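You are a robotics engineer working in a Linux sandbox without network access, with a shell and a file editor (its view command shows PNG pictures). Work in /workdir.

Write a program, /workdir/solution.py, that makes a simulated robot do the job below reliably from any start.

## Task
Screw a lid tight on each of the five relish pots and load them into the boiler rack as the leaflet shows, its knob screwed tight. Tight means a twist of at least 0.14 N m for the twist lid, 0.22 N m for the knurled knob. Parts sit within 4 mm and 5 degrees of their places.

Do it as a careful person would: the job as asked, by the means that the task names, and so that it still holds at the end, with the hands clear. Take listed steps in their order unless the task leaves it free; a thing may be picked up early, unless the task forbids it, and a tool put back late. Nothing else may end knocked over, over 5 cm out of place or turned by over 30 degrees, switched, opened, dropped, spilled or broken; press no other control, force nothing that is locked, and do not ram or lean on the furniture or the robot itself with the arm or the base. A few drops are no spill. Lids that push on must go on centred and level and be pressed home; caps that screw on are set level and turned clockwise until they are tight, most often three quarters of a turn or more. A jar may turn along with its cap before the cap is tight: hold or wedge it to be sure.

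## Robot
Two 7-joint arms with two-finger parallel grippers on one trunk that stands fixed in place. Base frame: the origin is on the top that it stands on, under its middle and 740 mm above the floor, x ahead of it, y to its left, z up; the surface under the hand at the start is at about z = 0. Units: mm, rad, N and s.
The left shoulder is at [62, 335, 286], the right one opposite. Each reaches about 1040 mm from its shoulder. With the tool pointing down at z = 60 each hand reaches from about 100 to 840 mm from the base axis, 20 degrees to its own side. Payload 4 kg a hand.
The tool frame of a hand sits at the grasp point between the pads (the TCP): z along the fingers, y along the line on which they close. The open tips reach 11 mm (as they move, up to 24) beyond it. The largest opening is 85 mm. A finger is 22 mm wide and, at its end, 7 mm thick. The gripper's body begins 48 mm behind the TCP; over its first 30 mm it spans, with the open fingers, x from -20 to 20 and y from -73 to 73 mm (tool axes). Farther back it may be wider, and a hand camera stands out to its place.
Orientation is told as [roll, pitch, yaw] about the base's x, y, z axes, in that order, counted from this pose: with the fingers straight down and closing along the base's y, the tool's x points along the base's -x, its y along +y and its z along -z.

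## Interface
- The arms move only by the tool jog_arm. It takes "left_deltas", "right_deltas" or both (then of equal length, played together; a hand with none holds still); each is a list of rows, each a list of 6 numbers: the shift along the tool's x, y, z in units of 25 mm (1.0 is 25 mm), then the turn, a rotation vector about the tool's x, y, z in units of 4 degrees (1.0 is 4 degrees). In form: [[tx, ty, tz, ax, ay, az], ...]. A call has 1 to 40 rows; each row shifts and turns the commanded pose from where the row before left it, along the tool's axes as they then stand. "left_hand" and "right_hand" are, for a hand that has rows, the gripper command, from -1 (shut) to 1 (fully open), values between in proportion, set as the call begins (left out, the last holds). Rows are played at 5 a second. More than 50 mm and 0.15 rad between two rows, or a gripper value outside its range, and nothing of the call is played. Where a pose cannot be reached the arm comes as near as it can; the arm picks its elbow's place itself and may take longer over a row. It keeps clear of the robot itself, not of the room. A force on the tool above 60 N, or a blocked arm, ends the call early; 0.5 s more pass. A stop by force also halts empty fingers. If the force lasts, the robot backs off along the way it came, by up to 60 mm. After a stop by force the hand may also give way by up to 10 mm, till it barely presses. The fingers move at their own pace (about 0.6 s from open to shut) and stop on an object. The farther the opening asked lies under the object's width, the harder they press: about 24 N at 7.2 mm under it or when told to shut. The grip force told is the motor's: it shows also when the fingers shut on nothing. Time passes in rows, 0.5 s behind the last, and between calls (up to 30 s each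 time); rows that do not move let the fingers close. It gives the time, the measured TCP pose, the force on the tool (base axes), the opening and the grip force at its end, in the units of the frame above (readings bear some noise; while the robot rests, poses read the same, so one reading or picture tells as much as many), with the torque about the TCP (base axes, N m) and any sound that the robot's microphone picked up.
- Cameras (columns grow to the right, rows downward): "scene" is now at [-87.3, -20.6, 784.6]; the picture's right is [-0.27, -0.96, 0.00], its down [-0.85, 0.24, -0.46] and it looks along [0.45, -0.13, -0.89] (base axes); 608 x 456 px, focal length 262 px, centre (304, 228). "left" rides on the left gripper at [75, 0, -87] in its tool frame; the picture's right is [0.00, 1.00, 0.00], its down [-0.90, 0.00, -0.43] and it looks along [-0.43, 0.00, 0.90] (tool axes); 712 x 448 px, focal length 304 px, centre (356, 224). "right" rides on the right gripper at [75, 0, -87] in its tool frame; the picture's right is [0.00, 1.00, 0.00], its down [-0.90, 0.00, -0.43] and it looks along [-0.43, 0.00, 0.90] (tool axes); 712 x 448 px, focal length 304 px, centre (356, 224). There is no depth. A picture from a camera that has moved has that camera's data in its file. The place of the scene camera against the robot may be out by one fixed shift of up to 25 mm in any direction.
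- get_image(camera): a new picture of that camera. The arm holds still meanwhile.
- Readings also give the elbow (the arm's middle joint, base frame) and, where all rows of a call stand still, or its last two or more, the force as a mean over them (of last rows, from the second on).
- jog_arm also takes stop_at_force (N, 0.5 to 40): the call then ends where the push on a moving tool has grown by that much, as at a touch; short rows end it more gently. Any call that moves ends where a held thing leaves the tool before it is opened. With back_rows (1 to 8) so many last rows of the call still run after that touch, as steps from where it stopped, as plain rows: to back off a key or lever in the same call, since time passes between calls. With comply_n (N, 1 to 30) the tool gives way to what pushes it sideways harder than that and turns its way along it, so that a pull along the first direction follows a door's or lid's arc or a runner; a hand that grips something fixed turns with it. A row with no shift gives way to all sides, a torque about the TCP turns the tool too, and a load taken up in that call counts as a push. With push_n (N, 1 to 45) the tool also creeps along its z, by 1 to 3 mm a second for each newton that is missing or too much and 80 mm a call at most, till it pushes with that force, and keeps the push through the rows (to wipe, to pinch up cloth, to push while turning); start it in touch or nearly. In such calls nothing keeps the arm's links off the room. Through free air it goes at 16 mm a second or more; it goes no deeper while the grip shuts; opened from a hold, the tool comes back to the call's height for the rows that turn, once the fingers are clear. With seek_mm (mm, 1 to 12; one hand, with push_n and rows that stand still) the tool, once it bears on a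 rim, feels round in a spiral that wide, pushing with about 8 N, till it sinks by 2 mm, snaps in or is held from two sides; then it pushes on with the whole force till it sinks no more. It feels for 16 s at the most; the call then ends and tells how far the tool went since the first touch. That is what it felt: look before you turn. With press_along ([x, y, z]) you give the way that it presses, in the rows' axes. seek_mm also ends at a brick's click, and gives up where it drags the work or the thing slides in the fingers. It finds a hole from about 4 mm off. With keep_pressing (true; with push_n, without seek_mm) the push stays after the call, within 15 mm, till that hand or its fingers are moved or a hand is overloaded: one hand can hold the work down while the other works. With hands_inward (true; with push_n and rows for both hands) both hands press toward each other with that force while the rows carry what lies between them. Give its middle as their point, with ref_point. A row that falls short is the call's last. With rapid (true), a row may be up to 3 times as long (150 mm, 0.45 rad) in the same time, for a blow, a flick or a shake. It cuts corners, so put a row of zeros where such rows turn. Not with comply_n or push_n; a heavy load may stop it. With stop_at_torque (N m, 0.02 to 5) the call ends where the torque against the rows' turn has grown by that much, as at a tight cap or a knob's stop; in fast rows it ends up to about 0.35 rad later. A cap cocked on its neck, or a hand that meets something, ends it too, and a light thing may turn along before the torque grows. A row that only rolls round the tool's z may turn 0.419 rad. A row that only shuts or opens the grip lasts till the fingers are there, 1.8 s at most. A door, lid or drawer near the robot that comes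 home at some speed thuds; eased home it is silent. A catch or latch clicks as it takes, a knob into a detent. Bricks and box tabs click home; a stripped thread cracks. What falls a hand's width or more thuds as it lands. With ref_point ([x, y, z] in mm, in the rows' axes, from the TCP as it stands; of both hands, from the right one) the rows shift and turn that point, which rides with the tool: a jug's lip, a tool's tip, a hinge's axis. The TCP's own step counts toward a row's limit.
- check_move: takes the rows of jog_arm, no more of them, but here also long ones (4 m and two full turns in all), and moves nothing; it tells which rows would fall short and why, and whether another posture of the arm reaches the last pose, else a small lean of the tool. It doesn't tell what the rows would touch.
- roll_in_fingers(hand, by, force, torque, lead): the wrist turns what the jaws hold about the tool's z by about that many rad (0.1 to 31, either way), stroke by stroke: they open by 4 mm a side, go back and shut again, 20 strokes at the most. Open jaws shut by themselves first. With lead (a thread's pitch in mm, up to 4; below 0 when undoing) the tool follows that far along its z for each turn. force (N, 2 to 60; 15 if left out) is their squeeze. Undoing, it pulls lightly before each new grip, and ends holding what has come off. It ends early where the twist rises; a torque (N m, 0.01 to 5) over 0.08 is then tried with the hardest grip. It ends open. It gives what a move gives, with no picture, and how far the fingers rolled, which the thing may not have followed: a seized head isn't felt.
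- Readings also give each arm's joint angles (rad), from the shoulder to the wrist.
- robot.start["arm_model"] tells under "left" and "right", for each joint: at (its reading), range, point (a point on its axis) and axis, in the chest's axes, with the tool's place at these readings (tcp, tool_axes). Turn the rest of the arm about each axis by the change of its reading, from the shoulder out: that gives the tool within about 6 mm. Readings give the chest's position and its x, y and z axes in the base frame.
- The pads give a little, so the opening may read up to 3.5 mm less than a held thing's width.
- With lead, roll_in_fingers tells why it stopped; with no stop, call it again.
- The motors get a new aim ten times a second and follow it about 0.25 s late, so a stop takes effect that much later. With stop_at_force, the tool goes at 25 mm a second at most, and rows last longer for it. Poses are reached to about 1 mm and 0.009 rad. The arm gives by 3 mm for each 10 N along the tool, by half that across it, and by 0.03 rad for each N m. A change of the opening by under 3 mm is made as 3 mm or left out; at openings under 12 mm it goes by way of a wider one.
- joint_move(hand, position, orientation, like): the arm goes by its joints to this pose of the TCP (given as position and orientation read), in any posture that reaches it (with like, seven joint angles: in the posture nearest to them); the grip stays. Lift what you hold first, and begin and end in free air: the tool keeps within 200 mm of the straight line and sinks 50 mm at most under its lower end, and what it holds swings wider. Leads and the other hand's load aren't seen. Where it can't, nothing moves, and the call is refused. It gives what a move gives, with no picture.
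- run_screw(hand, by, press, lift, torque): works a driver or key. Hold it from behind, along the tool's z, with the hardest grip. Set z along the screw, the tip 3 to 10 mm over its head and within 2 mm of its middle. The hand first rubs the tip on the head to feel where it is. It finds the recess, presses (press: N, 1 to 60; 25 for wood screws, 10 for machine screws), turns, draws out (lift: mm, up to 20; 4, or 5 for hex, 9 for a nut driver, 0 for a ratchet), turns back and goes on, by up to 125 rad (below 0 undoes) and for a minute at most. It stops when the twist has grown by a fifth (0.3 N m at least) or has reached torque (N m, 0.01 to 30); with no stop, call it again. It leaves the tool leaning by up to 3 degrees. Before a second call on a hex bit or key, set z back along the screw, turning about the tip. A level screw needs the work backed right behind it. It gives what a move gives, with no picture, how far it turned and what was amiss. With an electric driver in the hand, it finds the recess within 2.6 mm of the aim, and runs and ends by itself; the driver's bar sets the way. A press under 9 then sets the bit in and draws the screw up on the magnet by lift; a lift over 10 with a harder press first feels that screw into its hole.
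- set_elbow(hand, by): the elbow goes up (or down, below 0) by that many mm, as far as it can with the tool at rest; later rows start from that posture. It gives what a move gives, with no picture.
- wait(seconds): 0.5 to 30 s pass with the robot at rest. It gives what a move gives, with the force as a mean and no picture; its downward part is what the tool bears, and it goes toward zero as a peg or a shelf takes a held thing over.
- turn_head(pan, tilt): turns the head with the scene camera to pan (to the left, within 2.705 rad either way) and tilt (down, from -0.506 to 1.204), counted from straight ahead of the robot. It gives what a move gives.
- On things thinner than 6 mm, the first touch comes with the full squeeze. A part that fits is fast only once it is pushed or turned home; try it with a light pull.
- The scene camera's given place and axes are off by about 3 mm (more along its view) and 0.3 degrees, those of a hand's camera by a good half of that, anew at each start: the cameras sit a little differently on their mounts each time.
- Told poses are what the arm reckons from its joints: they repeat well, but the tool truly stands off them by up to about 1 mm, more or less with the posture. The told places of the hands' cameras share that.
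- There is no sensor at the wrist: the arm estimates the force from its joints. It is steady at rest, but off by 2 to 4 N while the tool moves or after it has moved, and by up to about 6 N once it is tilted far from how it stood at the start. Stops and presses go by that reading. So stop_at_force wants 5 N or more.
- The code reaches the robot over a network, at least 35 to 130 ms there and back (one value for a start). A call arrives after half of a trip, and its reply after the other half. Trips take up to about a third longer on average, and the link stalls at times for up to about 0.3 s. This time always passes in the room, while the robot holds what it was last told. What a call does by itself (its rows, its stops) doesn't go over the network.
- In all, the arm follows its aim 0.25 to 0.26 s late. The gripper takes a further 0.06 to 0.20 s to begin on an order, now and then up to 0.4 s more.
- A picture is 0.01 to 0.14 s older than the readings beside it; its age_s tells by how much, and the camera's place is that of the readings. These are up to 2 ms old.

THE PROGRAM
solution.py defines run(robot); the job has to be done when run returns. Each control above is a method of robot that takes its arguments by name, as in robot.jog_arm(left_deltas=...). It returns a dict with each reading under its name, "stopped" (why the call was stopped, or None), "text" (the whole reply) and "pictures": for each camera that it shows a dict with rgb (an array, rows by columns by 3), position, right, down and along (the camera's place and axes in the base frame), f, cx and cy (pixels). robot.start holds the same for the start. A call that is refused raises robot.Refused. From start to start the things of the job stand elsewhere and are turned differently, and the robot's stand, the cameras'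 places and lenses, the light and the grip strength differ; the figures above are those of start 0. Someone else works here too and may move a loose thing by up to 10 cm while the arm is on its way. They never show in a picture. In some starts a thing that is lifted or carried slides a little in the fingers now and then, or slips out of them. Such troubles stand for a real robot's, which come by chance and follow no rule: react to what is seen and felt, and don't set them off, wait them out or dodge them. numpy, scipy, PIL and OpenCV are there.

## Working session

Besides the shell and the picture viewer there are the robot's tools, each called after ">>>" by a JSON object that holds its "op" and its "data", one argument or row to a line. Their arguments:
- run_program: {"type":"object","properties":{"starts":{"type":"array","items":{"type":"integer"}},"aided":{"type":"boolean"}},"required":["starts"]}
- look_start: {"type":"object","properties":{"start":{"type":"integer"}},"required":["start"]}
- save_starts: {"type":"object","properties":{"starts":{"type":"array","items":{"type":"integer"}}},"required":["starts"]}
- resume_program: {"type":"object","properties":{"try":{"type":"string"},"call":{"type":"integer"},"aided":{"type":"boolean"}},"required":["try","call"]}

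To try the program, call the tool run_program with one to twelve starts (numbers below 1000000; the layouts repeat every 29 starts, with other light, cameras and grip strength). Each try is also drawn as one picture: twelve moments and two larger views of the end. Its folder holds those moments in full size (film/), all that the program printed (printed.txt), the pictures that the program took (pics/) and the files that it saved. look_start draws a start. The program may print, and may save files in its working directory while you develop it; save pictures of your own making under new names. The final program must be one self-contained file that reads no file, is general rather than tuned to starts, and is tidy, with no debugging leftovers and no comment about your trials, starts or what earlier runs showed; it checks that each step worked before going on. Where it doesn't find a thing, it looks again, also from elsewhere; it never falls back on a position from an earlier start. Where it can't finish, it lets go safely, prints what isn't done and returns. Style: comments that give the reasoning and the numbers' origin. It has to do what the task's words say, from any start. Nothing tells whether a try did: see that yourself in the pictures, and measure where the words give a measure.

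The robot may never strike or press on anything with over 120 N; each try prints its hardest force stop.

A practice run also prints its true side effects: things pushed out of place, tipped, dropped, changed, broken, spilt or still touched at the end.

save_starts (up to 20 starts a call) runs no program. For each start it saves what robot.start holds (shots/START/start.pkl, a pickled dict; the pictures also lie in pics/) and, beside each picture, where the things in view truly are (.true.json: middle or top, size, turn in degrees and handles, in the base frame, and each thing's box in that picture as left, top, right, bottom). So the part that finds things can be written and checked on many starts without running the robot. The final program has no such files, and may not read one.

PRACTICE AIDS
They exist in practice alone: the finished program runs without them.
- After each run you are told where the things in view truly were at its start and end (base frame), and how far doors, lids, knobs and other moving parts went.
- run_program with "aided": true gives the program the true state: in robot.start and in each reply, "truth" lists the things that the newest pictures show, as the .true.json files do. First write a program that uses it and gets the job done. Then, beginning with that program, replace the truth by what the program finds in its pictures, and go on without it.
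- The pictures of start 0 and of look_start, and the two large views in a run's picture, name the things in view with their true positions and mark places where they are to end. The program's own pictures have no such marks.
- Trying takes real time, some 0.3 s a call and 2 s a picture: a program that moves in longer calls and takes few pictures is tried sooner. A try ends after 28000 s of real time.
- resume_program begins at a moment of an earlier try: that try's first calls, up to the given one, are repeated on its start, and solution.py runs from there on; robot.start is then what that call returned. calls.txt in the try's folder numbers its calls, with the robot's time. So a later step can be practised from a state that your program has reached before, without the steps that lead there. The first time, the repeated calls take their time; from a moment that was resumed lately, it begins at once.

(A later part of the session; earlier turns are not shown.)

```bash
cd /workdir; cl(){ sed -E 's/ Tz \S+//; s/; the commanded.*//' | cut -c1-${1:-220}; }; grep -B5 -A12 -m1 ">>>" runs/028_start138/log.txt | cl; echo; grep -B4 -A22 -m1 ">>> setting the knob" runs/028_start141/log.txt | cl
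```

```text
    MEAS lid True like 3.33 moved [-0.5, 0.2] err [-1.4, -0.1, 0.0] yaw -70.0 tilt 0.0
417 753.6 r  set_lid/fetch/pick/take_hold/feel dz21 a-0 {'stop_at_force': 7} [229.7, -76.9, 24.4] F [-0.2, 1.3, 2.6] w 68.2 0.0 q [1.0, 0.6, 0.1, 2.3, -0.1, 0.3, 0.1]   L(230,-77,0 y-70 t0)
418 755.5 r  set_lid/fetch/pick/take_hold/grip dz0 a0 {'right_hand': -1.0} [229.6, -76.9, 24.6] F [0.1, 1.1, 5.0] w 51.9 40.3 q [1.0, 0.6, 0.1, 2.3, -0.1, 0.2, 0.1]   L(230,-78,0 y-70 t0)
419 757.0 r  set_lid/fetch/pick/go dz-15 a-0  [229.4, -77.0, 38.5] F [0.4, 1.6, -1.9] w 51.9 40.8 q [1.0, 0.5, 0.1, 2.3, -0.1, 0.3, 0.1]   L(230,-78,14 y-70 t0)
421 760.3 r  set_lid/bring/travel/take_way dz-166 a-43  [319.6, 80.9, 184.8] F [-1.4, 1.8, -0.7] w 0.0 21.1 q [1.1, 0.5, 0.1, 1.6, -0.1, 1.1, 0.4] STOP stopped in row 12 (right hand): the held thing left the tool
>>> setting the lids: the right arm stopped in row 12 (right hand): the held thing left the tool
===== clearing up call 421 real 1488 cpu 42
422 761.5 r  recover/grip dz0 a0 {'right_hand': -0.81} [319.7, 81.1, 184.5] F [-1.6, 1.8, -0.1] w 8.2 0.1 q [1.1, 0.5, 0.1, 1.6, -0.1, 1.1, 0.4]   
423 763.0 r  recover/grip dz0 a0 {'right_hand': 1.0} [319.7, 81.2, 184.5] F [-1.6, 1.9, -0.1] w 85.0 0.0 q [1.1, 0.5, 0.1, 1.6, -0.1, 1.1, 0.4]   
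424 PIC right recover/look
426 765.5 r  recover/take_stock/travel/take_way dz-16 a18  [335.0, 185.6, 200.1] F [-0.8, 0.8, 0.3] w 85.0 0.1 q [1.2, 0.7, 0.2, 1.1, -0.1, 1.3, 0.1]   
427 PIC right recover/take_stock/look_at_rack/look
    RACK True [0.56, 0.56] moved [-0.4, -0.4] err [-0.9, 0.8, 0.0] yaw -105.0 tilt 0.0
    MEAS pot False like 0.00 moved [0.0, 0.0] err [-1.1, -0.2, -0.0] yaw 0.0 tilt 0.0
    MEAS pot False like 0.00 moved [0.0, 0.0] err [-1.5, -0.0, -0.0] yaw -75.0 tilt 0.0
    MEAS pot False like 0.00 moved [0.0, 0.0] err [-1.9, -1.2, -0.0] yaw 153.0 tilt 0.0
    MEAS pot False like 0.00 moved [0.0, 0.0] err [-0.1, -0.8, -0.0] yaw -142.0 tilt 0.0
    MEAS closed pot False like 0.00 moved [0.0, 0.0] err [-1.0, 0.2, -0.0] yaw 28.0 tilt 0.0

604 998.3 l  set_knob/fetch/pick/take_hold/feel dz33 a0 {'stop_at_force': 7} [769.3, 70.7, 39.1] F [0.4, 0.7, 2.0] w 52.1 0.0 q [0.4, 1.2, 0.0, 0.7, -0.1, 1.0, 0.0]   K(772,68,0 y-124 t0)
605 999.7 l  set_knob/fetch/pick/take_hold/grip dz0 a0 {'left_hand': -1.0} [769.2, 70.6, 39.2] F [0.4, 0.7, 1.8] w 35.5 31.3 q [0.4, 1.2, 0.0, 0.7, -0.1, 1.0, 0.0]   K(772,69,0 y-123 t0)
606 1001.3 l  set_knob/fetch/pick/go dz-15 a0  [769.7, 70.7, 54.3] F [0.1, -0.3, 0.6] w 35.5 30.7 q [0.4, 1.2, 0.0, 0.7, -0.1, 1.1, 0.0]   K(773,69,15 y-123 t0)
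608 1003.6 l  nob/fetch/put_down/travel/take_way dz-30 a6  [665.7, 73.4, 176.8] F [2.1, -0.5, 1.9] w 0.0 22.1 q [0.4, 0.8, 0.0, 1.1, -0.0, 1.0, 0.0] STOP stopped in row 8 (left hand): the held thing left the tool
>>> setting the knob: the left arm stopped in row 8 (left hand): the held thing left the tool
===== clearing up call 608 real 2016 cpu 48
609 1004.8 l  recover/grip dz0 a0 {'left_hand': -0.81} [665.8, 73.3, 176.9] F [1.8, -0.4, 2.1] w 8.0 0.0 q [0.4, 0.8, 0.0, 1.1, -0.0, 1.0, 0.0]   
610 1006.0 l  recover/go dz-8 a0  [665.8, 73.4, 185.3] F [2.0, -0.9, 1.6] w 8.0 0.0 q [0.4, 0.8, 0.0, 1.1, -0.0, 1.0, 0.0]   
611 1007.6 l  recover/grip dz0 a0 {'left_hand': 1.0} [665.7, 73.4, 184.9] F [2.0, -1.0, 1.7] w 84.7 0.1 q [0.4, 0.8, 0.0, 1.1, -0.0, 1.0, 0.0]   
612 PIC left recover/look
===== setting the knob call 612 real 2025 cpu 48
614 1010.8 l  et_knob/fetch/pick/travel/take_way dz29 a-8  [749.5, 143.9, 166.3] F [0.6, -1.1, 1.5] w 84.7 0.1 q [0.3, 0.9, 0.1, 0.8, -0.0, 1.2, 0.0]   
615 PIC left set_knob/fetch/pick/look
    MEAS knob True like 1.78 moved [0.0, 0.0] err [1.5, 1.5, 0.0] yaw -2.0 tilt 180.0
616 1013.0 l  set_knob/fetch/pick/go dz98 a-0 {'left_hand': 0.22} [773.3, 141.4, 71.6] F [-0.2, -0.1, 3.1] w 52.1 0.1 q [0.3, 1.1, 0.1, 0.8, -0.1, 1.0, 0.0]   K(781,138,0 y-2 t180)
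617 PIC left set_knob/fetch/pick/look
    MEAS knob True like 1.58 moved [2.0, 0.6] err [3.5, 2.1, 0.0] yaw -2.0 tilt 180.0
618 1015.9 l  set_knob/fetch/pick/take_hold/feel dz33 a0 {'stop_at_force': 7} [779.7, 139.5, 39.4] F [1.8, -0.3, 3.1] w 52.1 0.1 q [0.3, 1.2, 0.1, 0.8, -0.1, 1.0, 0.0]   K(781,138,0 y-2 t180)
619 1017.3 l  set_knob/fetch/pick/take_hold/grip dz0 a0 {'left_hand': -1.0} [780.7, 139.6, 42.4] F [1.0, -2.1, 5.0] w 25.3 31.3 q [0.3, 1.2, 0.0, 0.8, -0.1, 1.0, 0.0]   K(783,139,0 y-1 t180)
620 1018.6 l  set_knob/fetch/pick dz0 a0 {'left_hand': 0.22} [779.9, 139.9, 39.3] F [0.8, -1.4, 1.7] w 52.4 0.1 q [0.3, 1.2, 0.1, 0.8, -0.1, 1.0, 0.0]   
621 1020.4 l  set_knob/fetch/pick/go dz-90 a-0  [762.7, 145.6, 128.4] F [1.1, -1.0, 0.9] w 52.4 0.1 q [0.3, 1.0, 0.0, 0.8, -0.1, 1.1, 0.0]   
623 1023.4 l  et_knob/fetch/pick/travel/take_way dz-40 a-0 {'left_hand': 1.0} [726.7, 154.2, 159.0] F [1.3, 1.0, 1.7] w 85.1 0.0 q [0.3, 0.8, 0.0, 1.3, -0.0, 0.7, 0.0]   
624 PIC left set_knob/fetch/pick/look
    MEAS knob True like 1.82 moved [-1.1, 2.1] 
625 1025.3 l  set_knob/fetch/pick/go dz94 a0 {'left_hand': 0.22} [762.2, 147.3, 72.0] F [1.5, 0.3, 1.5] w 52.4 0.0 q [0.3, 0.9, 0.0, 1.2, -0.1, 0.6, 0.0]   
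626 1026.5 l  set_knob/fetch/pick/go dz-0 a0  [763.2, 146.4, 72.0] F [1.3, 0.7, 1.3] w 52.4 0.0 q [0.3, 0.9, 0.0, 1.2, -0.1, 0.6, 0.0]   
627 PIC left set_knob/fetch/pick/look
```

```bash
cd /workdir && cl(){ sed -E 's/ Tz \S+//; s/; the commanded.*//; s/other \[[^]]*\] \S+//' | cut -c1-${1:-220}; }; grep -B22 -A14 -m1 ">>>" runs/028_start144/log.txt | grep -v "twist_lid/spin" | cl 230; python - <<'E'
import json
d=[json.loads(l) for l in open('/workdir/runs/028_start144/states.jsonl')][-1]
print(d['table'],d['leaflet'],d['parking'])
E
grep -B7 -A5 -m1 ">>>" runs/028_start140/log.txt | cl
```

```text
176 330.3 r  tighten_lid/travel/take_way dz-18 a103  [373.2, -257.5, 233.2] F [1.8, -0.5, -2.5]  w 52.3 39.2 q [0.4, 0.1, 0.2, 2.0, -0.0, 1.0, -0.7]   P(374,-258,158 y-141 t0) L(374,-258,218 y167 t0)
177 PIC right tighten_lid/look
    LOAD closed pot True slid [0.0, 0.0, 0.0] err [-0.6, 0.0, -0.2] yaw -141.0 tilt 0.0
178 331.7 r  tighten_lid/go dz-1 a0  [372.5, -257.4, 234.6] F [1.1, -0.1, -1.8]  w 52.3 40.0 q [0.4, 0.1, 0.2, 2.0, -0.0, 1.0, -0.7]   P(373,-258,160 y-141 t0) L(373,-258,219 y167 t0)
179 332.9 r  tighten_lid/go dz0 a0  [372.4, -257.4, 234.5] F [1.2, -0.1, -1.8]  w 52.3 39.6 q [0.4, 0.1, 0.2, 2.0, -0.0, 1.0, -0.7]   P(373,-258,160 y-141 t0) L(373,-258,219 y167 t0)
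181 338.8 l  tighten_lid/take_way dz200 a42  [330.0, -177.1, 187.9] F [0.3, -0.4, 0.7]  w 85.2 0.1 q [0.9, 1.0, -0.2, 2.4, 0.0, -1.8, 0.2]   
182 341.4 l  tighten_lid/go dz85 a0  [370.4, -252.5, 182.5] F [-1.3, -0.9, -0.6]  w 85.2 0.1 q [0.9, 1.0, -0.2, 2.2, 0.0, -1.5, 0.2]   P(373,-258,160 y-141 t0) L(373,-258,219 y167 t0)
183 342.6 l  tighten_lid/go dz-0 a-0  [370.4, -252.5, 182.7] F [-1.1, -1.1, -0.7]  w 85.2 0.0 q [0.9, 1.0, -0.2, 2.2, 0.0, -1.5, 0.2]   P(373,-258,160 y-141 t0) L(373,-258,219 y167 t0)
184 344.0 l  tighten_lid/go dz-0 a-0  [369.3, -251.6, 182.8] F [-0.7, -1.2, -0.6]  w 85.2 0.1 q [0.9, 1.0, -0.2, 2.2, 0.0, -1.5, 0.2]   P(373,-258,160 y-141 t0) L(373,-258,219 y167 t0)
185 345.9 l  tighten_lid/twist_lid/grip dz0 a0 {'left_hand': -1.0} [368.9, -251.8, 182.8] F [-2.8, -1.5, -0.3]  w 52.8 39.6 q [0.9, 1.0, -0.2, 2.2, 0.0, -1.5, 0.2]   P(374,-258,160 y-141 t1) L(374,-258,219 y167 t1)
194 353.9 l  tighten_lid/grip dz0 a0 {'left_hand': 1.0} [369.4, -252.4, 183.0] F [-0.4, -1.4, 0.7]  w 85.2 0.0 q [0.9, 1.0, -0.2, 2.2, 0.0, -1.5, 0.2]   P(374,-259,159 y-144 t1) L(373,-259,218 y145 t1)
195 355.5 l  tighten_lid/go dz-85 a-0  [330.0, -177.2, 190.7] F [-1.0, 0.3, 1.3]  w 85.2 0.1 q [0.9, 1.0, -0.2, 2.4, 0.0, -1.8, 0.2]   
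197 360.3 l  tighten_lid/park/take_way dz-234 a-42  [424.3, 88.6, 377.7] F [-0.4, 0.3, 1.5]  w 85.2 0.1 q [0.7, -0.2, 0.0, 2.1, 0.1, 0.5, -0.1] STOP stopped in row 16 (left hand): the arm was blocked (upper arm on something outsid
199 363.6 l  tighten_lid/park/take_way dz-85 a-29  [339.3, 329.7, 400.1] F [0.0, 2.3, 0.5]  w 85.2 0.0 q [0.4, -0.1, 0.3, 1.6, 0.0, 1.6, -0.0]  ['the left upper arm leant on something, up to 7 N', 'hardest press of base, trunk or 
>>> tightening a lid: the left arm stopped in row 16 (left hand): the arm was blocked (upper arm on something outside)
===== clearing up call 199 real 652 cpu 26
200 PIC right recover
    LOAD closed pot True slid [0.0, 0.0, 0.0] err [-0.9, 1.3, 0.6] yaw -144.0 tilt 1.0
===== seating a pot call 200 real 653 cpu 26
202 369.2 r  seat_pot/bring/travel/take_way dz25 a-126  [525.5, 7.2, 208.1] F [-1.0, -0.4, -3.9] w 52.3 39.9 q [0.5, 0.7, -0.2, 1.1, 0.2, 1.3, 0.5]  ['hardest press of base, trunk or arm so far: 59 N', 'stops so far: 1'] 
203 370.4 r  seat_pot/bring/travel/take_way/go dz-2 a-1  [522.7, 9.2, 210.9] F [0.7, -0.6, -4.4] w 52.3 39.7 q [0.5, 0.7, -0.3, 1.1, 0.2, 1.3, 0.5]  ['hardest press of base, trunk or arm so far: 59 N', 'stops so far: 1'] 
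204 PIC right seat_pot/bring/look_at_rack/look
    LOAD closed pot True slid [0.0, 0.0, 0.0] err [-0.5, -2.4, -0.5] yaw -17.0 tilt 1.0
    RACK True [0.44, 0.43] moved [-0.2, 0.6] err [2.4, -1.5, 0.0] yaw 88.0 tilt 0.0
205 372.7 r  seat_pot/insert/go dz96 a-0  [521.3, 9.6, 115.1] F [0.8, -0.5, -2.5] w 52.3 39.8 q [0.5, 0.8, -0.2, 1.3, 0.2, 1.1, 0.5]  ['hardest press of base, trunk or arm so far: 59 N', 'stops so far: 1'] P(522,13,41 y-17 t1) L(5
206 373.9 r  seat_pot/insert/go dz0 a0  [521.4, 9.7, 115.3] F [0.8, -0.5, -2.6] w 52.3 39.3 q [0.5, 0.8, -0.2, 1.3, 0.2, 1.1, 0.5]  ['hardest press of base, trunk or arm so far: 59 N', 'stops so far: 1'] P(522,13,41 y-17 t1) L(522
207 375.1 r  seat_pot/insert/go dz0 a0  [521.0, 9.6, 114.2] F [0.4, -0.5, -2.5] w 52.3 39.8 q [0.5, 0.8, -0.2, 1.3, 0.2, 1.1, 0.5]  ['hardest press of base, trunk or arm so far: 59 N', 'stops so far: 1'] P(521,13,40 y-17 t1) L(521
208 376.4 r  seat_pot/insert/go dz-0 a0  [522.3, 9.5, 114.7] F [0.5, 0.0, -3.1] w 52.3 39.9 q [0.5, 0.8, -0.2, 1.3, 0.2, 1.1, 0.5]  ['hardest press of base, trunk or arm so far: 59 N', 'stops so far: 1'] P(522,13,40 y-17 t1) L(522
209 378.8 r  seat_pot/insert/feel dz39 a0 {'stop_at_force': 7} [521.3, 9.0, 102.1] F [-1.0, -1.8, -2.3] w 52.3 40.2 q [0.5, 0.8, -0.2, 1.3, 0.2, 1.0, 0.5] STOP stopped in row 9 (right hand): the force on the tool changed by as muc
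[[-80.0, -440.0], [1130.0, 430.0]] [[468.4375, 107.6875, 0.0], 1.4626186850617524] {'left': [[340.0, 330.0, 400.0], 0.0], 'right': [[404.39695907392695, -490.5949394614658, 400.0], -0.4363323129985824]}
339 533.7 l  tighten_lid/twist_lid/spin dz0 a3  [457.3, 208.5, 237.4] F [0.0, -1.6, 1.2]  w 0.0 23.4 q [1.0, 0.4, 1.0, 1.7, -0.4, 1.2, -0.3]   
340 535.0 r  tighten_lid/grip dz0 a0 {'right_hand': 1.0} [439.2, 204.7, 177.3] F [-4.0, -3.0, -1.4]  w 84.8 0.1 q [0.7, 1.0, -0.3, 2.2, 0.0, -1.5, 0.2]  ['heard: thud'] 
341 536.6 r  tighten_lid/go dz-85 a0  [389.2, 135.4, 185.8] F [-4.5, -1.2, -1.2]  w 84.8 0.1 q [0.7, 1.0, -0.3, 2.4, 0.0, -1.8, 0.3]   
343 543.0 r  tighten_lid/park/take_way dz-175 a54  [406.1, -490.9, 398.8] F [0.7, -1.0, 0.9]  w 84.8 0.2 q [-0.1, 0.2, 0.5, 1.4, -0.1, 1.6, 0.1]   
===== seating a pot call 343 real 990 cpu 33
345 547.1 l  seat_pot/bring/travel/take_way dz28 a82  [440.8, -20.0, 209.4] F [0.3, -1.4, -1.9] w 0.0 23.7 q [1.1, 0.6, 0.5, 1.4, -0.3, 1.2, 0.5]   
346 PIC left seat_pot/bring/look_at_rack/look
>>> seating a pot: the closed pot has slipped in the fingers
===== clearing up call 346 real 995 cpu 33
347 548.3 l  recover/grip dz0 a0 {'left_hand': -0.81} [440.8, -20.0, 209.4] F [0.3, -1.5, -1.9] w 8.0 0.0 q [1.1, 0.6, 0.5, 1.4, -0.3, 1.2, 0.5]   
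348 549.9 l  recover/grip dz0 a0 {'left_hand': 1.0} [440.8, -19.9, 209.3] F [0.4, -1.5, -2.0] w 85.2 0.1 q [1.1, 0.6, 0.5, 1.4, -0.3, 1.2, 0.5]   
349 PIC left recover/look
351 554.1 l  er/take_stock/travel/park/take_way dz-190 a-58  [341.0, 330.6, 400.2] F [-0.5, -1.9, -0.7] w 85.2 0.0 q [1.0, -0.2, 0.8, 1.7, 0.1, 1.6, -0.1]   
```

View /workdir/runs/028_start144/film.png

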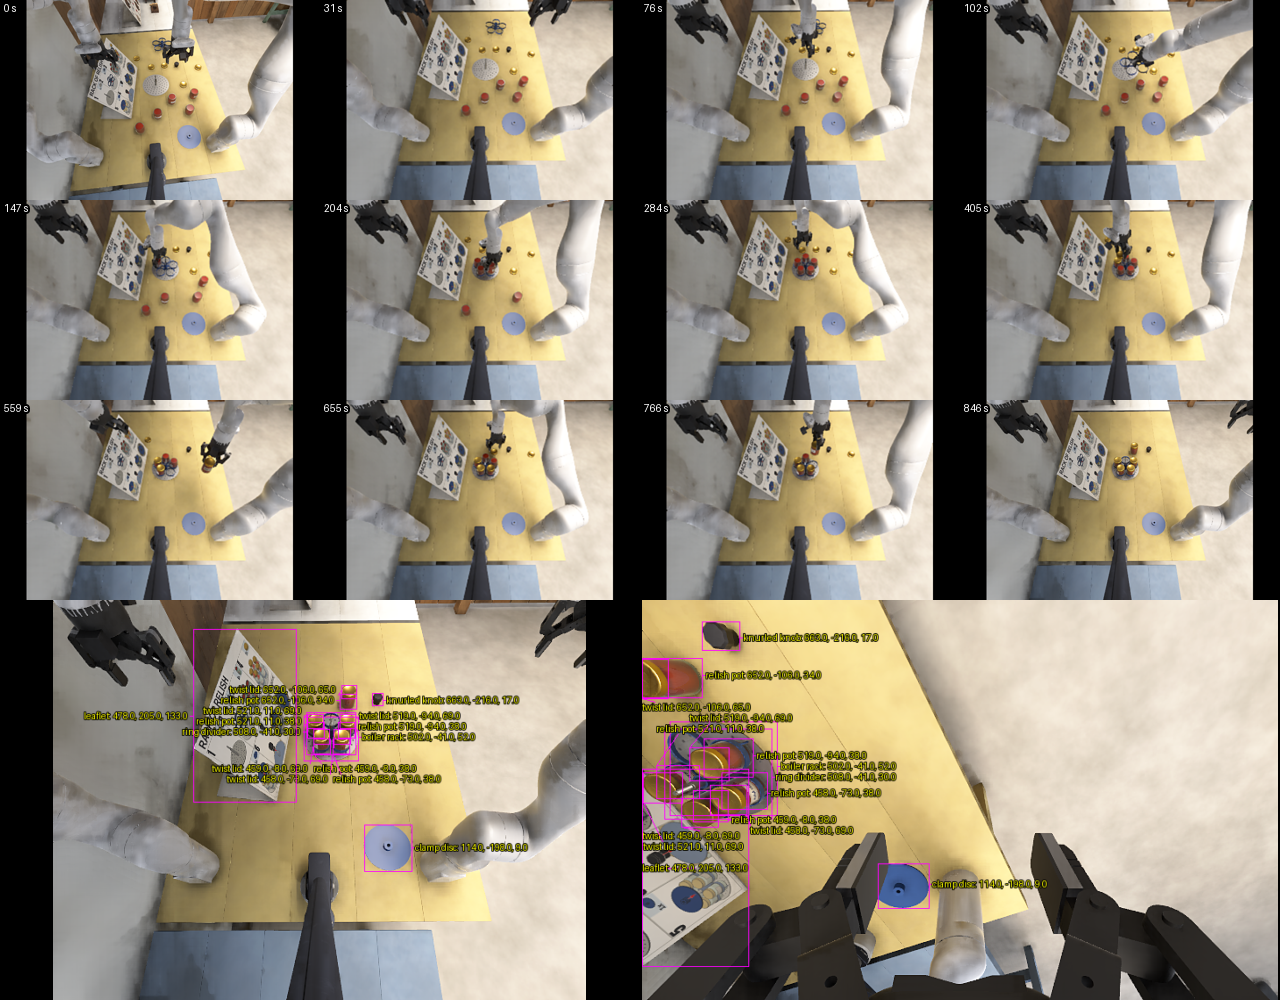

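```bash
cd /workdir && cl(){ sed -E 's/; the commanded.*//; s/hardest press[^]]*//' | cut -c1-${1:-220}; }; grep -B24 -m1 ">>>" runs/028_start140/log.txt | head -17 | sed -E 's/ q \[[^]]*\]//; s/tighten_lid\///' | cl 200; grep -E "blocked|leant" runs/028_start144/log.txt | grep -v ">>>" | sed -E 's/ F \[[^]]*\] Tz \S+ other \[[^]]*\] \S+//' | cl 190; grep -l -E "leant|hardest press" runs/02*/log.txt
```

```text
322 519.4 l  twist_lid/spin dz0 a3  [450.4, 208.2, 233.2] F [-3.1, -1.5, -1.4] Tz 0.32 other [-1.9, -3.2, -2.0] -0.54 w 52.4 29.3   P(449,204,158 y131 t3) L(449,202,217 y79 t3)
323 520.1 l  twist_lid/spin dz0 a3  [450.2, 208.1, 233.2] F [-2.5, -1.1, -1.0] Tz 0.21 other [-2.1, -2.6, -1.8] -0.4 w 52.0 28.0   P(449,204,158 y131 t3) L(448,203,217 y80 t3)
324 520.9 l  twist_lid/spin dz0 a3  [450.6, 208.3, 233.2] F [-2.8, -0.3, -0.2] Tz 0.4 other [-2.3, -2.6, -0.7] -0.65 w 51.6 27.1   P(449,204,158 y131 t3) L(448,203,217 y79 t3)
325 521.6 l  twist_lid/spin dz0 a3  [450.8, 208.0, 233.3] F [-1.8, -0.3, -0.8] Tz 0.6 other [-2.9, -3.1, -1.5] -0.83 w 51.6 26.9   P(449,203,158 y130 t3) L(448,202,217 y79 t3)
326 522.4 l  twist_lid/spin dz0 a3  [450.9, 209.0, 233.6] F [0.3, 0.4, -0.5] Tz 0.68 other [-4.7, -3.4, -3.0] -1.03 w 52.0 26.7   P(449,203,158 y130 t3) L(448,202,217 y79 t3)
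327 523.2 l  twist_lid/spin dz0 a3  [451.3, 209.2, 233.3] F [0.9, 1.3, 0.3] Tz 0.66 other [-6.0, -5.6, -1.0] -0.94 w 52.4 28.4   P(448,202,158 y130 t3) L(447,201,216 y79 t3)
328 523.9 l  twist_lid/spin dz0 a3  [451.8, 210.0, 233.5] F [2.1, 2.0, -0.3] Tz 0.63 other [-6.6, -6.5, -1.1] -0.79 w 52.4 27.8   P(447,202,158 y130 t3) L(446,201,216 y79 t3)
329 524.7 l  twist_lid/spin dz0 a3  [452.5, 210.6, 233.5] F [3.4, 3.4, -0.5] Tz 0.35 other [-7.3, -8.1, -1.5] -0.49 w 52.0 27.5   P(447,202,157 y131 t4) L(445,201,216 y79 t4)
330 525.4 l  twist_lid/spin dz0 a3  [452.7, 210.7, 233.4] F [5.2, 2.9, -0.9] Tz 0.37 other [-7.7, -7.9, -1.2] -0.52 w 52.0 26.0   P(446,202,157 y131 t4) L(444,200,215 y79 t4)
331 526.2 l  twist_lid/spin dz0 a3  [453.6, 210.7, 233.8] F [4.0, 4.0, -0.8] Tz 0.47 other [-9.3, -8.1, -0.6] -0.7 w 51.6 26.1   P(445,202,157 y130 t5) L(444,200,215 y79 t5)
332 526.9 l  twist_lid/spin dz0 a3  [453.6, 210.8, 233.7] F [4.3, 3.5, 0.0] Tz 0.48 other [-10.1, -8.2, 0.0] -0.75 w 51.6 25.4   P(445,202,156 y130 t5) L(443,200,215 y78 t5)
333 527.7 l  twist_lid/spin dz0 a3  [454.1, 210.6, 233.9] F [4.4, 3.6, -0.6] Tz 0.1 other [-10.5, -5.9, -1.4] -0.49 w 50.4 23.2   P(443,202,155 y131 t8) L(441,199,213 y79 t8)
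334 528.9 l  twist_lid/spin dz0 a3  [454.1, 210.9, 233.8] F [7.0, 1.9, -0.4] Tz 0.19 other [-11.3, -5.3, -1.3] -0.44 w 49.2 24.6   P(442,202,154 y131 t9) L(439,198,212 y79 t9)
335 529.7 l  twist_lid/spin dz0 a3  [454.4, 211.0, 233.8] F [9.0, 0.8, -0.2] Tz 0.32 other [-12.6, -5.5, -1.3] -0.58 w 48.8 23.4   P(441,202,154 y131 t10) L(438,198,211 y79 t10)
336 531.4 l  twist_lid/spin dz0 a3  [456.7, 208.2, 237.6] F [0.1, -1.1, -1.6] Tz 0.05 other [-3.9, -2.1, -1.6] -0.43 w 0.0 23.9 STOP stopped in row 1 (left hand): the held thing left the tool
337 532.2 l  twist_lid/spin dz0 a3  [457.2, 208.7, 238.2] F [-1.0, -0.6, -0.1] Tz -0.02 other [-4.2, -2.7, -1.1] -0.42 w 0.0 23.5   
338 533.0 l  twist_lid/spin dz0 a3  [457.4, 208.9, 237.6] F [-0.6, -0.2, -0.9] Tz -0.05 other [-4.3, -2.7, -1.1] -0.42 w 0.0 23.5   
197 360.3 l  tighten_lid/park/take_way dz-234 a-42  [424.3, 88.6, 377.7] w 85.2 0.1 q [0.7, -0.2, 0.0, 2.1, 0.1, 0.5, -0.1] STOP stopped in row 16 (left hand): the arm was blocked (upper arm
199 363.6 l  tighten_lid/park/take_way dz-85 a-29  [339.3, 329.7, 400.1] w 85.2 0.0 q [0.4, -0.1, 0.3, 1.6, 0.0, 1.6, -0.0]  ['the left upper arm leant on something, up to 7 N', '] 
263 465.3 l  tighten_lid/park/take_way dz-235 a-42  [420.6, 54.2, 373.9] w 85.2 0.1 q [0.8, -0.2, 0.1, 2.1, 0.2, 0.4, -0.2] STOP stopped in row 15 (left hand): the arm was blocked (upper arm
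265 468.0 l  tighten_lid/park/take_way dz-100 a-32  [419.7, 120.6, 373.7] w 85.2 0.0 q [0.7, -0.2, 0.1, 2.0, 0.1, 0.7, -0.2] STOP stopped in row 5 (left hand): the arm was blocked
315 550.4 l  tighten_lid/take_way dz200 a42  [411.2, 199.7, 389.1] w 85.2 0.1 q [0.6, -0.2, 0.2, 1.9, 0.1, 1.0, -0.1] STOP stopped in row 8 (left hand): the arm was blocked
317 553.2 l  tighten_lid/park/take_way dz-37 a-19  [340.0, 329.8, 400.4] w 85.2 0.1 q [0.4, -0.1, 0.4, 1.6, 0.0, 1.6, -0.0]  ['the left upper arm leant on something, up to 19 N', '] 
324 559.4 l  tighten_lid/take_way dz200 a42  [414.8, 177.4, 387.1] w 85.2 0.1 q [0.6, -0.2, 0.1, 1.9, 0.1, 0.9, -0.1] STOP stopped in row 9 (left hand): the arm was blocked (upper arm on som
326 562.3 l  tighten_lid/park/take_way dz-46 a-22  [340.3, 330.0, 400.3] w 85.2 0.1 q [0.4, -0.1, 0.3, 1.6, 0.0, 1.6, -0.0]  ['the left upper arm leant on something, up to 14 N', '] 
347 590.6 l  tighten_lid/park/take_way dz-234 a-42  [421.2, 66.0, 375.3] w 85.2 0.1 q [0.7, -0.2, 0.0, 2.1, 0.1, 0.4, -0.2] STOP stopped in row 15 (left hand): the arm was blocked
349 594.1 l  tighten_lid/park/take_way dz-94 a-31  [339.7, 329.9, 399.7] w 85.2 0.1 q [0.4, -0.1, 0.4, 1.7, 0.0, 1.6, -0.0]  ['the left upper arm leant on something, up to 36 N', '] 
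416 714.6 l  tighten_lid/take_way dz200 a42 {'left_hand': 1.0} [411.4, 194.7, 388.1] w 85.2 0.0 q [0.6, -0.2, 0.2, 1.9, 0.1, 1.0, -0.1] STOP stopped in row 8 (left hand): the arm was blocked
418 717.5 l  tighten_lid/park/take_way dz-39 a-20  [339.4, 329.2, 399.8] w 85.2 0.1 q [0.4, -0.1, 0.4, 1.7, 0.0, 1.6, -0.0]  ['the left upper arm leant on something, up to 27 N', '] 
425 724.7 l  tighten_lid/take_way dz200 a42  [422.2, 127.5, 384.6] w 85.2 0.0 q [0.6, -0.2, 0.0, 2.0, 0.1, 0.7, -0.1] STOP stopped in row 10 (left hand): the arm was blocked (upper arm on so
447 754.8 l  tighten_lid/park/take_way dz-234 a-42  [423.0, 86.1, 375.6] w 85.2 0.0 q [0.7, -0.2, 0.1, 2.1, 0.0, 0.4, -0.0] STOP stopped in row 15 (left hand): the arm was blocked (upper arm
449 756.3 l  tighten_lid/park/take_way dz-91 a-30  [419.3, 110.2, 371.2] w 85.2 0.1 q [0.7, -0.2, 0.1, 2.1, 0.1, 0.6, -0.1] STOP stopped in row 4 (left hand): the arm was blocked (upper arm 
452 759.8 l  eat_pot/bring/travel/park/take_way dz-82 a-28  [339.7, 329.4, 401.8] F [0.4, 1.8, -0.3] Tz -0.01 w 85.2 0.0 q [0.4, -0.1, 0.4, 1.6, 0.0, 1.6, -0.0]  ['the left upper arm leant o
runs/028_start144/log.txt
```

```bash
cd /workdir; ls; wc -l src/*; cat mk.sh; ls dev; ls -d tries/* 2>/dev/null | tail -30
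```

```text
dev
lay.py
mk.sh
pics
runs
shots
solution.py
src
start0
v
  396 src/1_model.py
  448 src/2_eyes.py
   50 src/2_truth.py
  141 src/3_room.py
  750 src/4_job.py
  107 src/9_dev.py
 1892 total
#!/bin/bash
# mk.sh truth|dev|final
cd /workdir
case $1 in
 truth) cat src/1_model.py src/2_eyes.py src/2_truth.py src/3_room.py src/4_job.py src/9_dev.py > solution.py;;
 dev) cat src/1_model.py src/2_eyes.py src/3_room.py src/4_job.py src/9_dev.py > solution.py;;
 final) cat src/1_model.py src/2_eyes.py src/3_room.py src/4_job.py > solution.py;;
esac
python -c "import solution"
4_job_old.py.txt
b1.py
base0.py
col.py
dbg.py
det.py
det2.py
det3.py
ds.py
ed.py
ev.py
fing.py
fm.py
hold.py
hold2.py
hold3.py
hold4.py
hv.py
ikfit.py
kin0.py
knob.py
lg.py
lidrel.py
mkres.py
mock.py
ov.py
pm.sh
res_truth.py
rk.py
rk2.py
sheet.py
st.py
sur.py
sur2.py
tab.py
tables.json
top.py
tune.py
vis.py
z.py
```

```bash
cd /workdir; cat src/1_model.py
```

```text
"""Load the boiler rack in the leaflet's order: divider, pots, lids, clamp disc, knob.

Lengths are in mm, angles in rad, and places in the base frame, with the table at z = 0.
The parts' sizes were measured in close pictures and with the fingers' opening.
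"""
import heapq
from collections import Counter, defaultdict
from copy import copy
from dataclasses import dataclass, replace
from functools import lru_cache
from itertools import islice, product
from math import acos, asin, atan2, cos, pi, radians, sin, sqrt, tan

import cv2
import numpy as np
from scipy.optimize import least_squares
from scipy.spatial.transform import Rotation

UP = np.array([0.0, 0.0, 1.0])


class Trouble(Exception):
    """A step did not go as it should; the message says how."""


def heading(angle):
    return np.array([cos(angle), sin(angle), 0.0])


def wrap(angle, period=2 * pi):
    return (angle + period / 2) % period - period / 2


def apart(a, b):
    """Distance between two places as seen from above."""
    return float(np.hypot(a[0] - b[0], a[1] - b[1]))


def circle(radius, z, count):
    angles = np.arange(count) * 2 * pi / count
    return np.column_stack([radius * np.cos(angles), radius * np.sin(angles), np.full(count, z)])


# ---------------------------------------------------------------------------- the parts

@dataclass(frozen=True)
class Kind:
    name: str
    count: int
    solids: tuple        # stacked cylinders (radius, top) that enclose it
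    width: float = 0.0   # what the opening reads when it is held
    tips: float = 0.0    # height of the fingertips over its foot when it is held

    @property
    def radius(self):
        return self.solids[0][0]

    @property
    def height(self):
        return self.solids[-1][1]


RACK = Kind("rack", 1, ((94, 4), (7, 103)))
# Taken by the hub, with the tips clear of the rings and the palm clear of the rack's stud.
DIVIDER = Kind("divider", 1, ((88, 29), (12.5, 52)), width=24, tips=33)
# Taken by the body, which ends 50 up, with the tips over the divider's rings.
POT = Kind("pot", 5, ((27, 68),), width=54, tips=33)
# The fingers thicken 5 mm over their tips; held so high, they pass over the neighbouring lids.
LID = Kind("lid", 5, ((26.5, 11),), width=52, tips=3.5)
DISC = Kind("disc", 1, ((69.5, 3), (13, 18)), width=26, tips=5)
KNOB = Kind("knob", 1, ((18, 33),), width=36, tips=15)
KINDS = (RACK, DISC, DIVIDER, POT, LID, KNOB)   # in the order in which they are told apart
# A pot with its lid on is taken by the lid, with the tips just over the glass's shoulder.
CLOSED_POT = Kind("closed pot", 5, ((27, 70.3),), width=52, tips=53)

FIFTH = 2 * pi / 5
RING_ORBIT = 56.0              # from the divider's hub to the middle of a ring
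RING_TO_HOLES = radians(-18)   # the leaflet shows the rings so far from the rack's straight rows of holes
PLATE_TOP, RING_TOP, POST_TOP, STUD_TOP = 4.0, 33.0, 75.0, 103.0
LID_STARTS, LID_HOME = 66.3, 63.3   # a lid's foot where its thread begins, and half a turn later
KNOB_STARTS, KNOB_HOME = 100.7, 93.0   # the same for the knob, which takes six turns
KNOB_PITCH = 1.25                   # M8


@dataclass(eq=False)
class Thing:
    kind: Kind
    foot: np.ndarray     # the middle of its underside
    angle: float = 0.0   # towards a ring (divider) or along a straight row of holes (rack)
    blur: float = 0.0    # how far off its place may be
    done: bool = False   # screwed tight or, for the divider, turned as the leaflet shows

    def ring(self, index):
        return self.foot + RING_ORBIT * heading(self.angle + index * FIFTH)


# ---------------------------------------------------------------------------- the arms

# From the robot's arm model: the shoulder, the three lengths from there to the TCP, and the
# distances from shoulder to wrist that the elbow's range leaves, less a margin.
SHOULDER = np.array([60.0, 330.0, 286.0])
UPPER_ARM, FOREARM, HAND = 421.0, 314.0, 310.0
NEAREST, FARTHEST = 255.0, 722.0
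WIDE_OPEN = 85.0
PAD_HALF_WIDTH = 11.0
CAMERA_AHEAD = 75.0   # along the tool's x


def tip_reach(opening):
    """How far the fingertips lie beyond the TCP: they swing on 57 mm links, from 11 to 24."""
    return 10.7 + 0.96 * (sqrt(57.15 ** 2 - (opening / 2 - 4.9) ** 2) - 43)


@dataclass(frozen=True)
class Pose:
    """A tool pose whose fingers close level, so that a held thing stays upright.

    yaw is the heading of the camera's side; with lean the fingers point that way.
    """
    at: np.ndarray
    yaw: float
    lean: float = 0.0

    @property
    def axes(self):
        x = heading(self.yaw) * cos(self.lean) + UP * sin(self.lean)
        z = heading(self.yaw) * sin(self.lean) - UP * cos(self.lean)
        return np.column_stack([x, heading(self.yaw - pi / 2), z])

    def moved(self, shift):
        return Pose(self.at + shift, self.yaw, self.lean)

    def raised(self, by):
        return self.moved(UP * by)

    def level(self, z):
        return self.raised(z - self.at[2])

    def back(self, by):
        return self.moved(-by * self.axes[:, 2])


def holding(kind, foot, yaw, lean):
    """The pose in which the pads' middle line, 10 mm behind the tips, crosses the thing's axis."""
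    crossing = foot + UP * (kind.tips + PAD_HALF_WIDTH * abs(sin(lean)) + 10 * cos(lean))
    return Pose(crossing, yaw, lean).back(tip_reach(kind.width) - 10)


def line(start, end, step=40.0):
    """Poses along a straight move, within a row's limits of 50 mm and 0.15 rad."""
    shift, turn, tilt = end.at - start.at, wrap(end.yaw - start.yaw), end.lean - start.lean
    count = int(max(np.linalg.norm(shift) / step, np.hypot(turn, tilt) / 0.125)) + 1
    return [Pose(start.at + shift * s, start.yaw + turn * s, start.lean + tilt * s)
            for s in np.arange(1, count + 1) / count]


@lru_cache
def hand_spheres(opening):
    """Spheres (x, y, z, radius) in tool axes that stand for the fingers, body, camera and wrist."""
    tip, face = tip_reach(opening), opening / 2
    half = [(x, face + 3.5, tip - back, 3.5) for x in (-8, 0, 8) for back in (3.5, 12, 22, 33)]
    half += [(x, face + 9, tip - back, 5) for x in (-3, 3) for back in (10, 20, 30, 40)]
    half += [(x, face + out, tip - back, 8) for x in (-8, 8) for out, back in ((12, 44), (26, 50))]
    half += [(x, y, z, 13) for x in (-8, 8) for y in (20, 40, 60) for z in (-60, -80)]
    half += [(x, y, -92, 20) for x in (50, 78) for y in (10, 30)]
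    middle = [(0, 0, -60, 13), (0, 0, -105, 40)] + [(0, 0, z, 46) for z in (-150, -200, -250, -HAND)]
    return np.array(half + [(x, -y, z, r) for x, y, z, r in half] + middle, float)


@dataclass
class Load:
    thing: Thing
    offset: np.ndarray   # its foot in tool axes
    lean: float          # the tool's lean, with which it stands upright
    angle: float         # its angle less the tool's yaw


class Arm:
    def __init__(self, link, name):
        self.link, self.name = link, name
        self.side = 1 if name == "left" else -1
        self.shoulder = SHOULDER * [1, self.side, 1]
        self.load = None
        self.opening = self.opening_sent = WIDE_OPEN   # a new opening goes out with the next rows
        self.aim_at, self.aim_axes = self.at, self.axes

    def reading(self, name):
        return np.array(self.link.readings[f"{self.name}_{name}"], float)

    @property
    def at(self):
        return self.reading("position")

    @property
    def axes(self):
        return Rotation.from_euler("xyz", self.reading("orientation")).as_matrix() @ np.diag([-1.0, 1, -1])

    @property
    def width(self):
        return float(self.reading("grip_width"))

    @property
    def twist(self):
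        """The torque on the tool about the vertical. Its offset is steady only while the arm rests."""
        return float(self.reading("ft_torque")[2])

    @property
    def turned_over(self):
        """Whether the shoulder is in its mirrored posture, half a turn round in its first and third joint."""
        _, raised, rolled, *_ = self.reading("joint angles")
        return raised < 0 and abs(rolled) > 1.2

    @property
    def pose(self):
        """The commanded pose. The last joint's reading tells which way round the wrist is wound."""
        x, y, z = self.aim_axes.T
        roughly = self.azimuth(self.aim_at) - 0.7 * self.side * self.reading("joint angles")[6]
        return Pose(self.aim_at, roughly + wrap(atan2(y[0], -y[1]) - roughly), atan2(x[2], -z[2]))

    def azimuth(self, place):
        """The heading from the shoulder. With that yaw the last joint is in the middle of its range."""
        return atan2(place[1] - self.shoulder[1], place[0] - self.shoulder[0])

    def yaws(self, place, yaw, period, limit=radians(130)):
        """The yaws that differ from this by whole periods and twist the wrist within a limit, least first."""
        least = wrap(yaw - self.azimuth(place), period)
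        twists = sorted(least + period * np.arange(-2, 3), key=abs)
        return [self.azimuth(place) + twist for twist in twists if abs(twist) <= limit]

    def polar(self, pose):
        """A pose as seen from the shoulder: azimuth, distance, height, twist and lean."""
        azimuth = self.azimuth(pose.at)
        return np.array([azimuth, apart(pose.at, self.shoulder), pose.at[2], pose.yaw - azimuth, pose.lean])

    def cartesian(self, corner):
        azimuth, distance, z, twist, lean = corner
        return Pose(self.shoulder + distance * heading(azimuth), azimuth + twist, lean).level(z)

    def sweep(self, corners, step):
        """Poses that run evenly between polar corners: they stay in reach and within the wrist's stops."""
        poses = [self.cartesian(corners[0])]
        for a, b in zip(corners, corners[1:]):
            pieces = int(max(abs(b[0] - a[0]) / 0.3, abs(b[3] - a[3]) / 1.2)) + 1
            for corner in np.linspace(a, b, pieces + 1)[1:]:
                poses += line(poses[-1], self.cartesian(corner), step)
        return poses

    def joints(self, pose):
        """Elbow and wrist with the elbow straight up, or None if the pose is out of reach."""
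        along = pose.axes[:, 2]
        wrist = pose.at - HAND * along
        span = np.linalg.norm(wrist - self.shoulder)
        if not NEAREST < span < FARTHEST or apart(wrist, self.shoulder) < 120:
            return None
        out = (wrist - self.shoulder) / span
        up = (UP - out * out[2]) / sqrt(1 - out[2] ** 2)
        ahead = (span ** 2 + UPPER_ARM ** 2 - FOREARM ** 2) / (2 * span)
        elbow = self.shoulder + out * ahead + up * sqrt(UPPER_ARM ** 2 - ahead ** 2)
        # The wrist bends by 2.04 rad at most.
        return (elbow, wrist) if (wrist - elbow) @ along > FOREARM * cos(1.98) else None

    def spheres(self, pose, opening, load=None):
        """Spheres for the hand with its load and for the arm, or None if out of reach."""
        joints = self.joints(pose)
        if joints is None:
            return None
        hand = hand_spheres(opening).copy()
        hand[:, :3] = pose.at + hand[:, :3] @ pose.axes.T
        if load:
            foot = pose.at + pose.axes @ load.offset
            radius, top = load.thing.kind.solids[0]
            rim = [circle(r - 3, z, int(r / 3)) for r in np.arange(radius, 10, -20) for z in (3, top)]
            rim = foot + np.vstack(rim)
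            hand = np.vstack([hand, np.column_stack([rim, np.full(len(rim), 3)])])
        elbow, wrist = joints
        links = np.vstack([np.linspace((self.shoulder + elbow) / 2, elbow, 5), np.linspace(elbow, wrist, 7)])
        return hand, np.column_stack([links, np.full(len(links), 46)])

    def pose_for(self, foot, yaw):
        """The pose that puts the load's foot there."""
        pose = Pose(foot, yaw, self.load.lean)
        return pose.moved(-pose.axes @ self.load.offset)

    def load_foot(self):
        return self.at + self.axes @ self.load.offset

    def carried(self):
        """The load as it now stands."""
        return replace(self.load.thing, foot=self.load_foot(), angle=self.pose.yaw + self.load.angle)

    def rows(self, poses):
        at, axes, rows = self.aim_at, self.aim_axes, []
        for pose in poses:
            turn = Rotation.from_matrix(axes.T @ pose.axes).as_rotvec(degrees=True)
            rows.append([*(axes.T @ (pose.at - at) / 25), *(turn / 4)])
            at, axes = pose.at, pose.axes
        return np.array(rows).tolist()

    def play(self, rows, **options):
        """Play rows and keep track of the commanded pose. Returns why it stopped, or None."""
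        if self.opening != self.opening_sent:
            options[f"{self.name}_hand"] = 2 * self.opening / WIDE_OPEN - 1
        stopped = self.link.call("jog_arm", **{f"{self.name}_deltas": rows}, **options)["stopped"]
        self.opening_sent = self.opening
        for row in np.array(rows):
            self.aim_at = self.aim_at + self.aim_axes @ row[:3] * 25
            self.aim_axes = self.aim_axes @ Rotation.from_rotvec(row[3:] * 4, degrees=True).as_matrix()
        # The tool scatters by half a mm round its aim, so a reading corrects the reckoned aim
        # only in part. After a stop or a larger miss the reading is all there is to go by.
        miss = Rotation.from_matrix(self.aim_axes.T @ self.axes).as_rotvec()
        lost = stopped or np.linalg.norm(self.at - self.aim_at) > 2 or np.linalg.norm(miss) > 0.02
        trust = 1.0 if lost else 0.3
        self.aim_at = self.aim_at + trust * (self.at - self.aim_at)
        self.aim_axes = self.aim_axes @ Rotation.from_rotvec(trust * miss).as_matrix()
        return stopped

    def follow(self, poses):
        """Move through free air. Two rows of rest at the end let the next picture be still."""
        poses = poses + poses[-1:] * 2
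        for first in range(0, len(poses), 40):
            stopped = self.play(self.rows(poses[first:first + 40]))
            if stopped:
                raise Trouble(f"the {self.name} arm {stopped}")

    def go(self, *corners, step=30.0, within=4.0):
        """Move in straight lines, and correct until the tool is within so many mm of the last pose."""
        goal = corners[-1]
        for _ in range(4):
            self.follow([pose for a, b in zip((self.pose, *corners), corners) for pose in line(a, b, step)])
            if np.linalg.norm(self.at - goal.at) < within:
                return
            corners = [goal]
        if np.linalg.norm(self.at - goal.at) > 4:
            raise Trouble(f"the {self.name} hand did not get to its aim")

    def feel(self, pose, step=2.0):
        """Move until something is touched; 7 N is over the 4 N that the estimate may be off."""
        step = max(step, np.linalg.norm(pose.at - self.aim_at) / 38)
        return bool(self.play(self.rows(line(self.pose, pose, step)), stop_at_force=7))

    def spin(self, angle, per_row, **options):
        """Turn clockwise, as seen from above, about the tool's own axis."""
        count = int(np.ceil(abs(angle) / per_row))
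        return self.play([[0, 0, 0, 0, 0, float(np.degrees(angle)) / count / 4]] * count, **options)

    def press(self, force, **options):
        """Push straight down on the spot."""
        return self.play([[0] * 6] * 5, push_n=force, press_along=(-self.aim_axes[2]).tolist(), **options)

    def ease(self):
        """Take a push of 6 N off: the arm has given by 1.8 mm under it."""
        self.play([[0, 0, -1.8 / 25, 0, 0, 0]])

    def grip(self, opening):
        self.opening = opening
        self.play([[0] * 6] * 2)

    def can_follow(self, poses):
        """Ask the robot, which also knows its own body and its present posture."""
        rows = self.rows(poses[:-1][::len(poses) // 39 + 1] + poses[-1:])
        return "every row is in reach" in self.link.call("check_move", **{f"{self.name}_deltas": rows})["text"]

    def lift_elbow(self):
        """Jogging lets the elbow stray sideways, towards the wall or the mast: bring it back up."""
        joints = self.joints(self.pose)
        if joints and np.linalg.norm(self.reading("elbow") - joints[0]) > 90:
            self.link.call("set_elbow", hand=self.name, by=300)
            self.aim_at, self.aim_axes = self.at, self.axes

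    def unwind(self, pose):
        """Go by the joints to an upright pose, with the elbow up and the wrist untwisted."""
        elbow, wrist = self.joints(pose)
        upper, fore = (elbow - self.shoulder) / UPPER_ARM, (wrist - elbow) / FOREARM
        raised, bent = atan2(upper @ heading(pose.yaw), upper[2]), acos(upper @ fore)
        self.link.call("joint_move", hand=self.name, position=pose.at.tolist(),
                       orientation=[0, 0, wrap(pose.yaw + pi)],
                       like=[-self.side * pose.yaw, raised, 0, bent, 0, pi - raised - bent, 0])
        self.aim_at, self.aim_axes = self.at, self.axes


class Link:
    """The robot and its newest readings."""

    def __init__(self, robot):
        self.robot, self.readings = robot, robot.start

    def call(self, control, **arguments):
        try:
            reply = getattr(self.robot, control)(**arguments)
        except self.robot.Refused as refusal:
            raise Trouble(f"{control} was refused: {refusal}") from refusal
        if "left_position" in reply:
            self.readings = reply
        return reply
```

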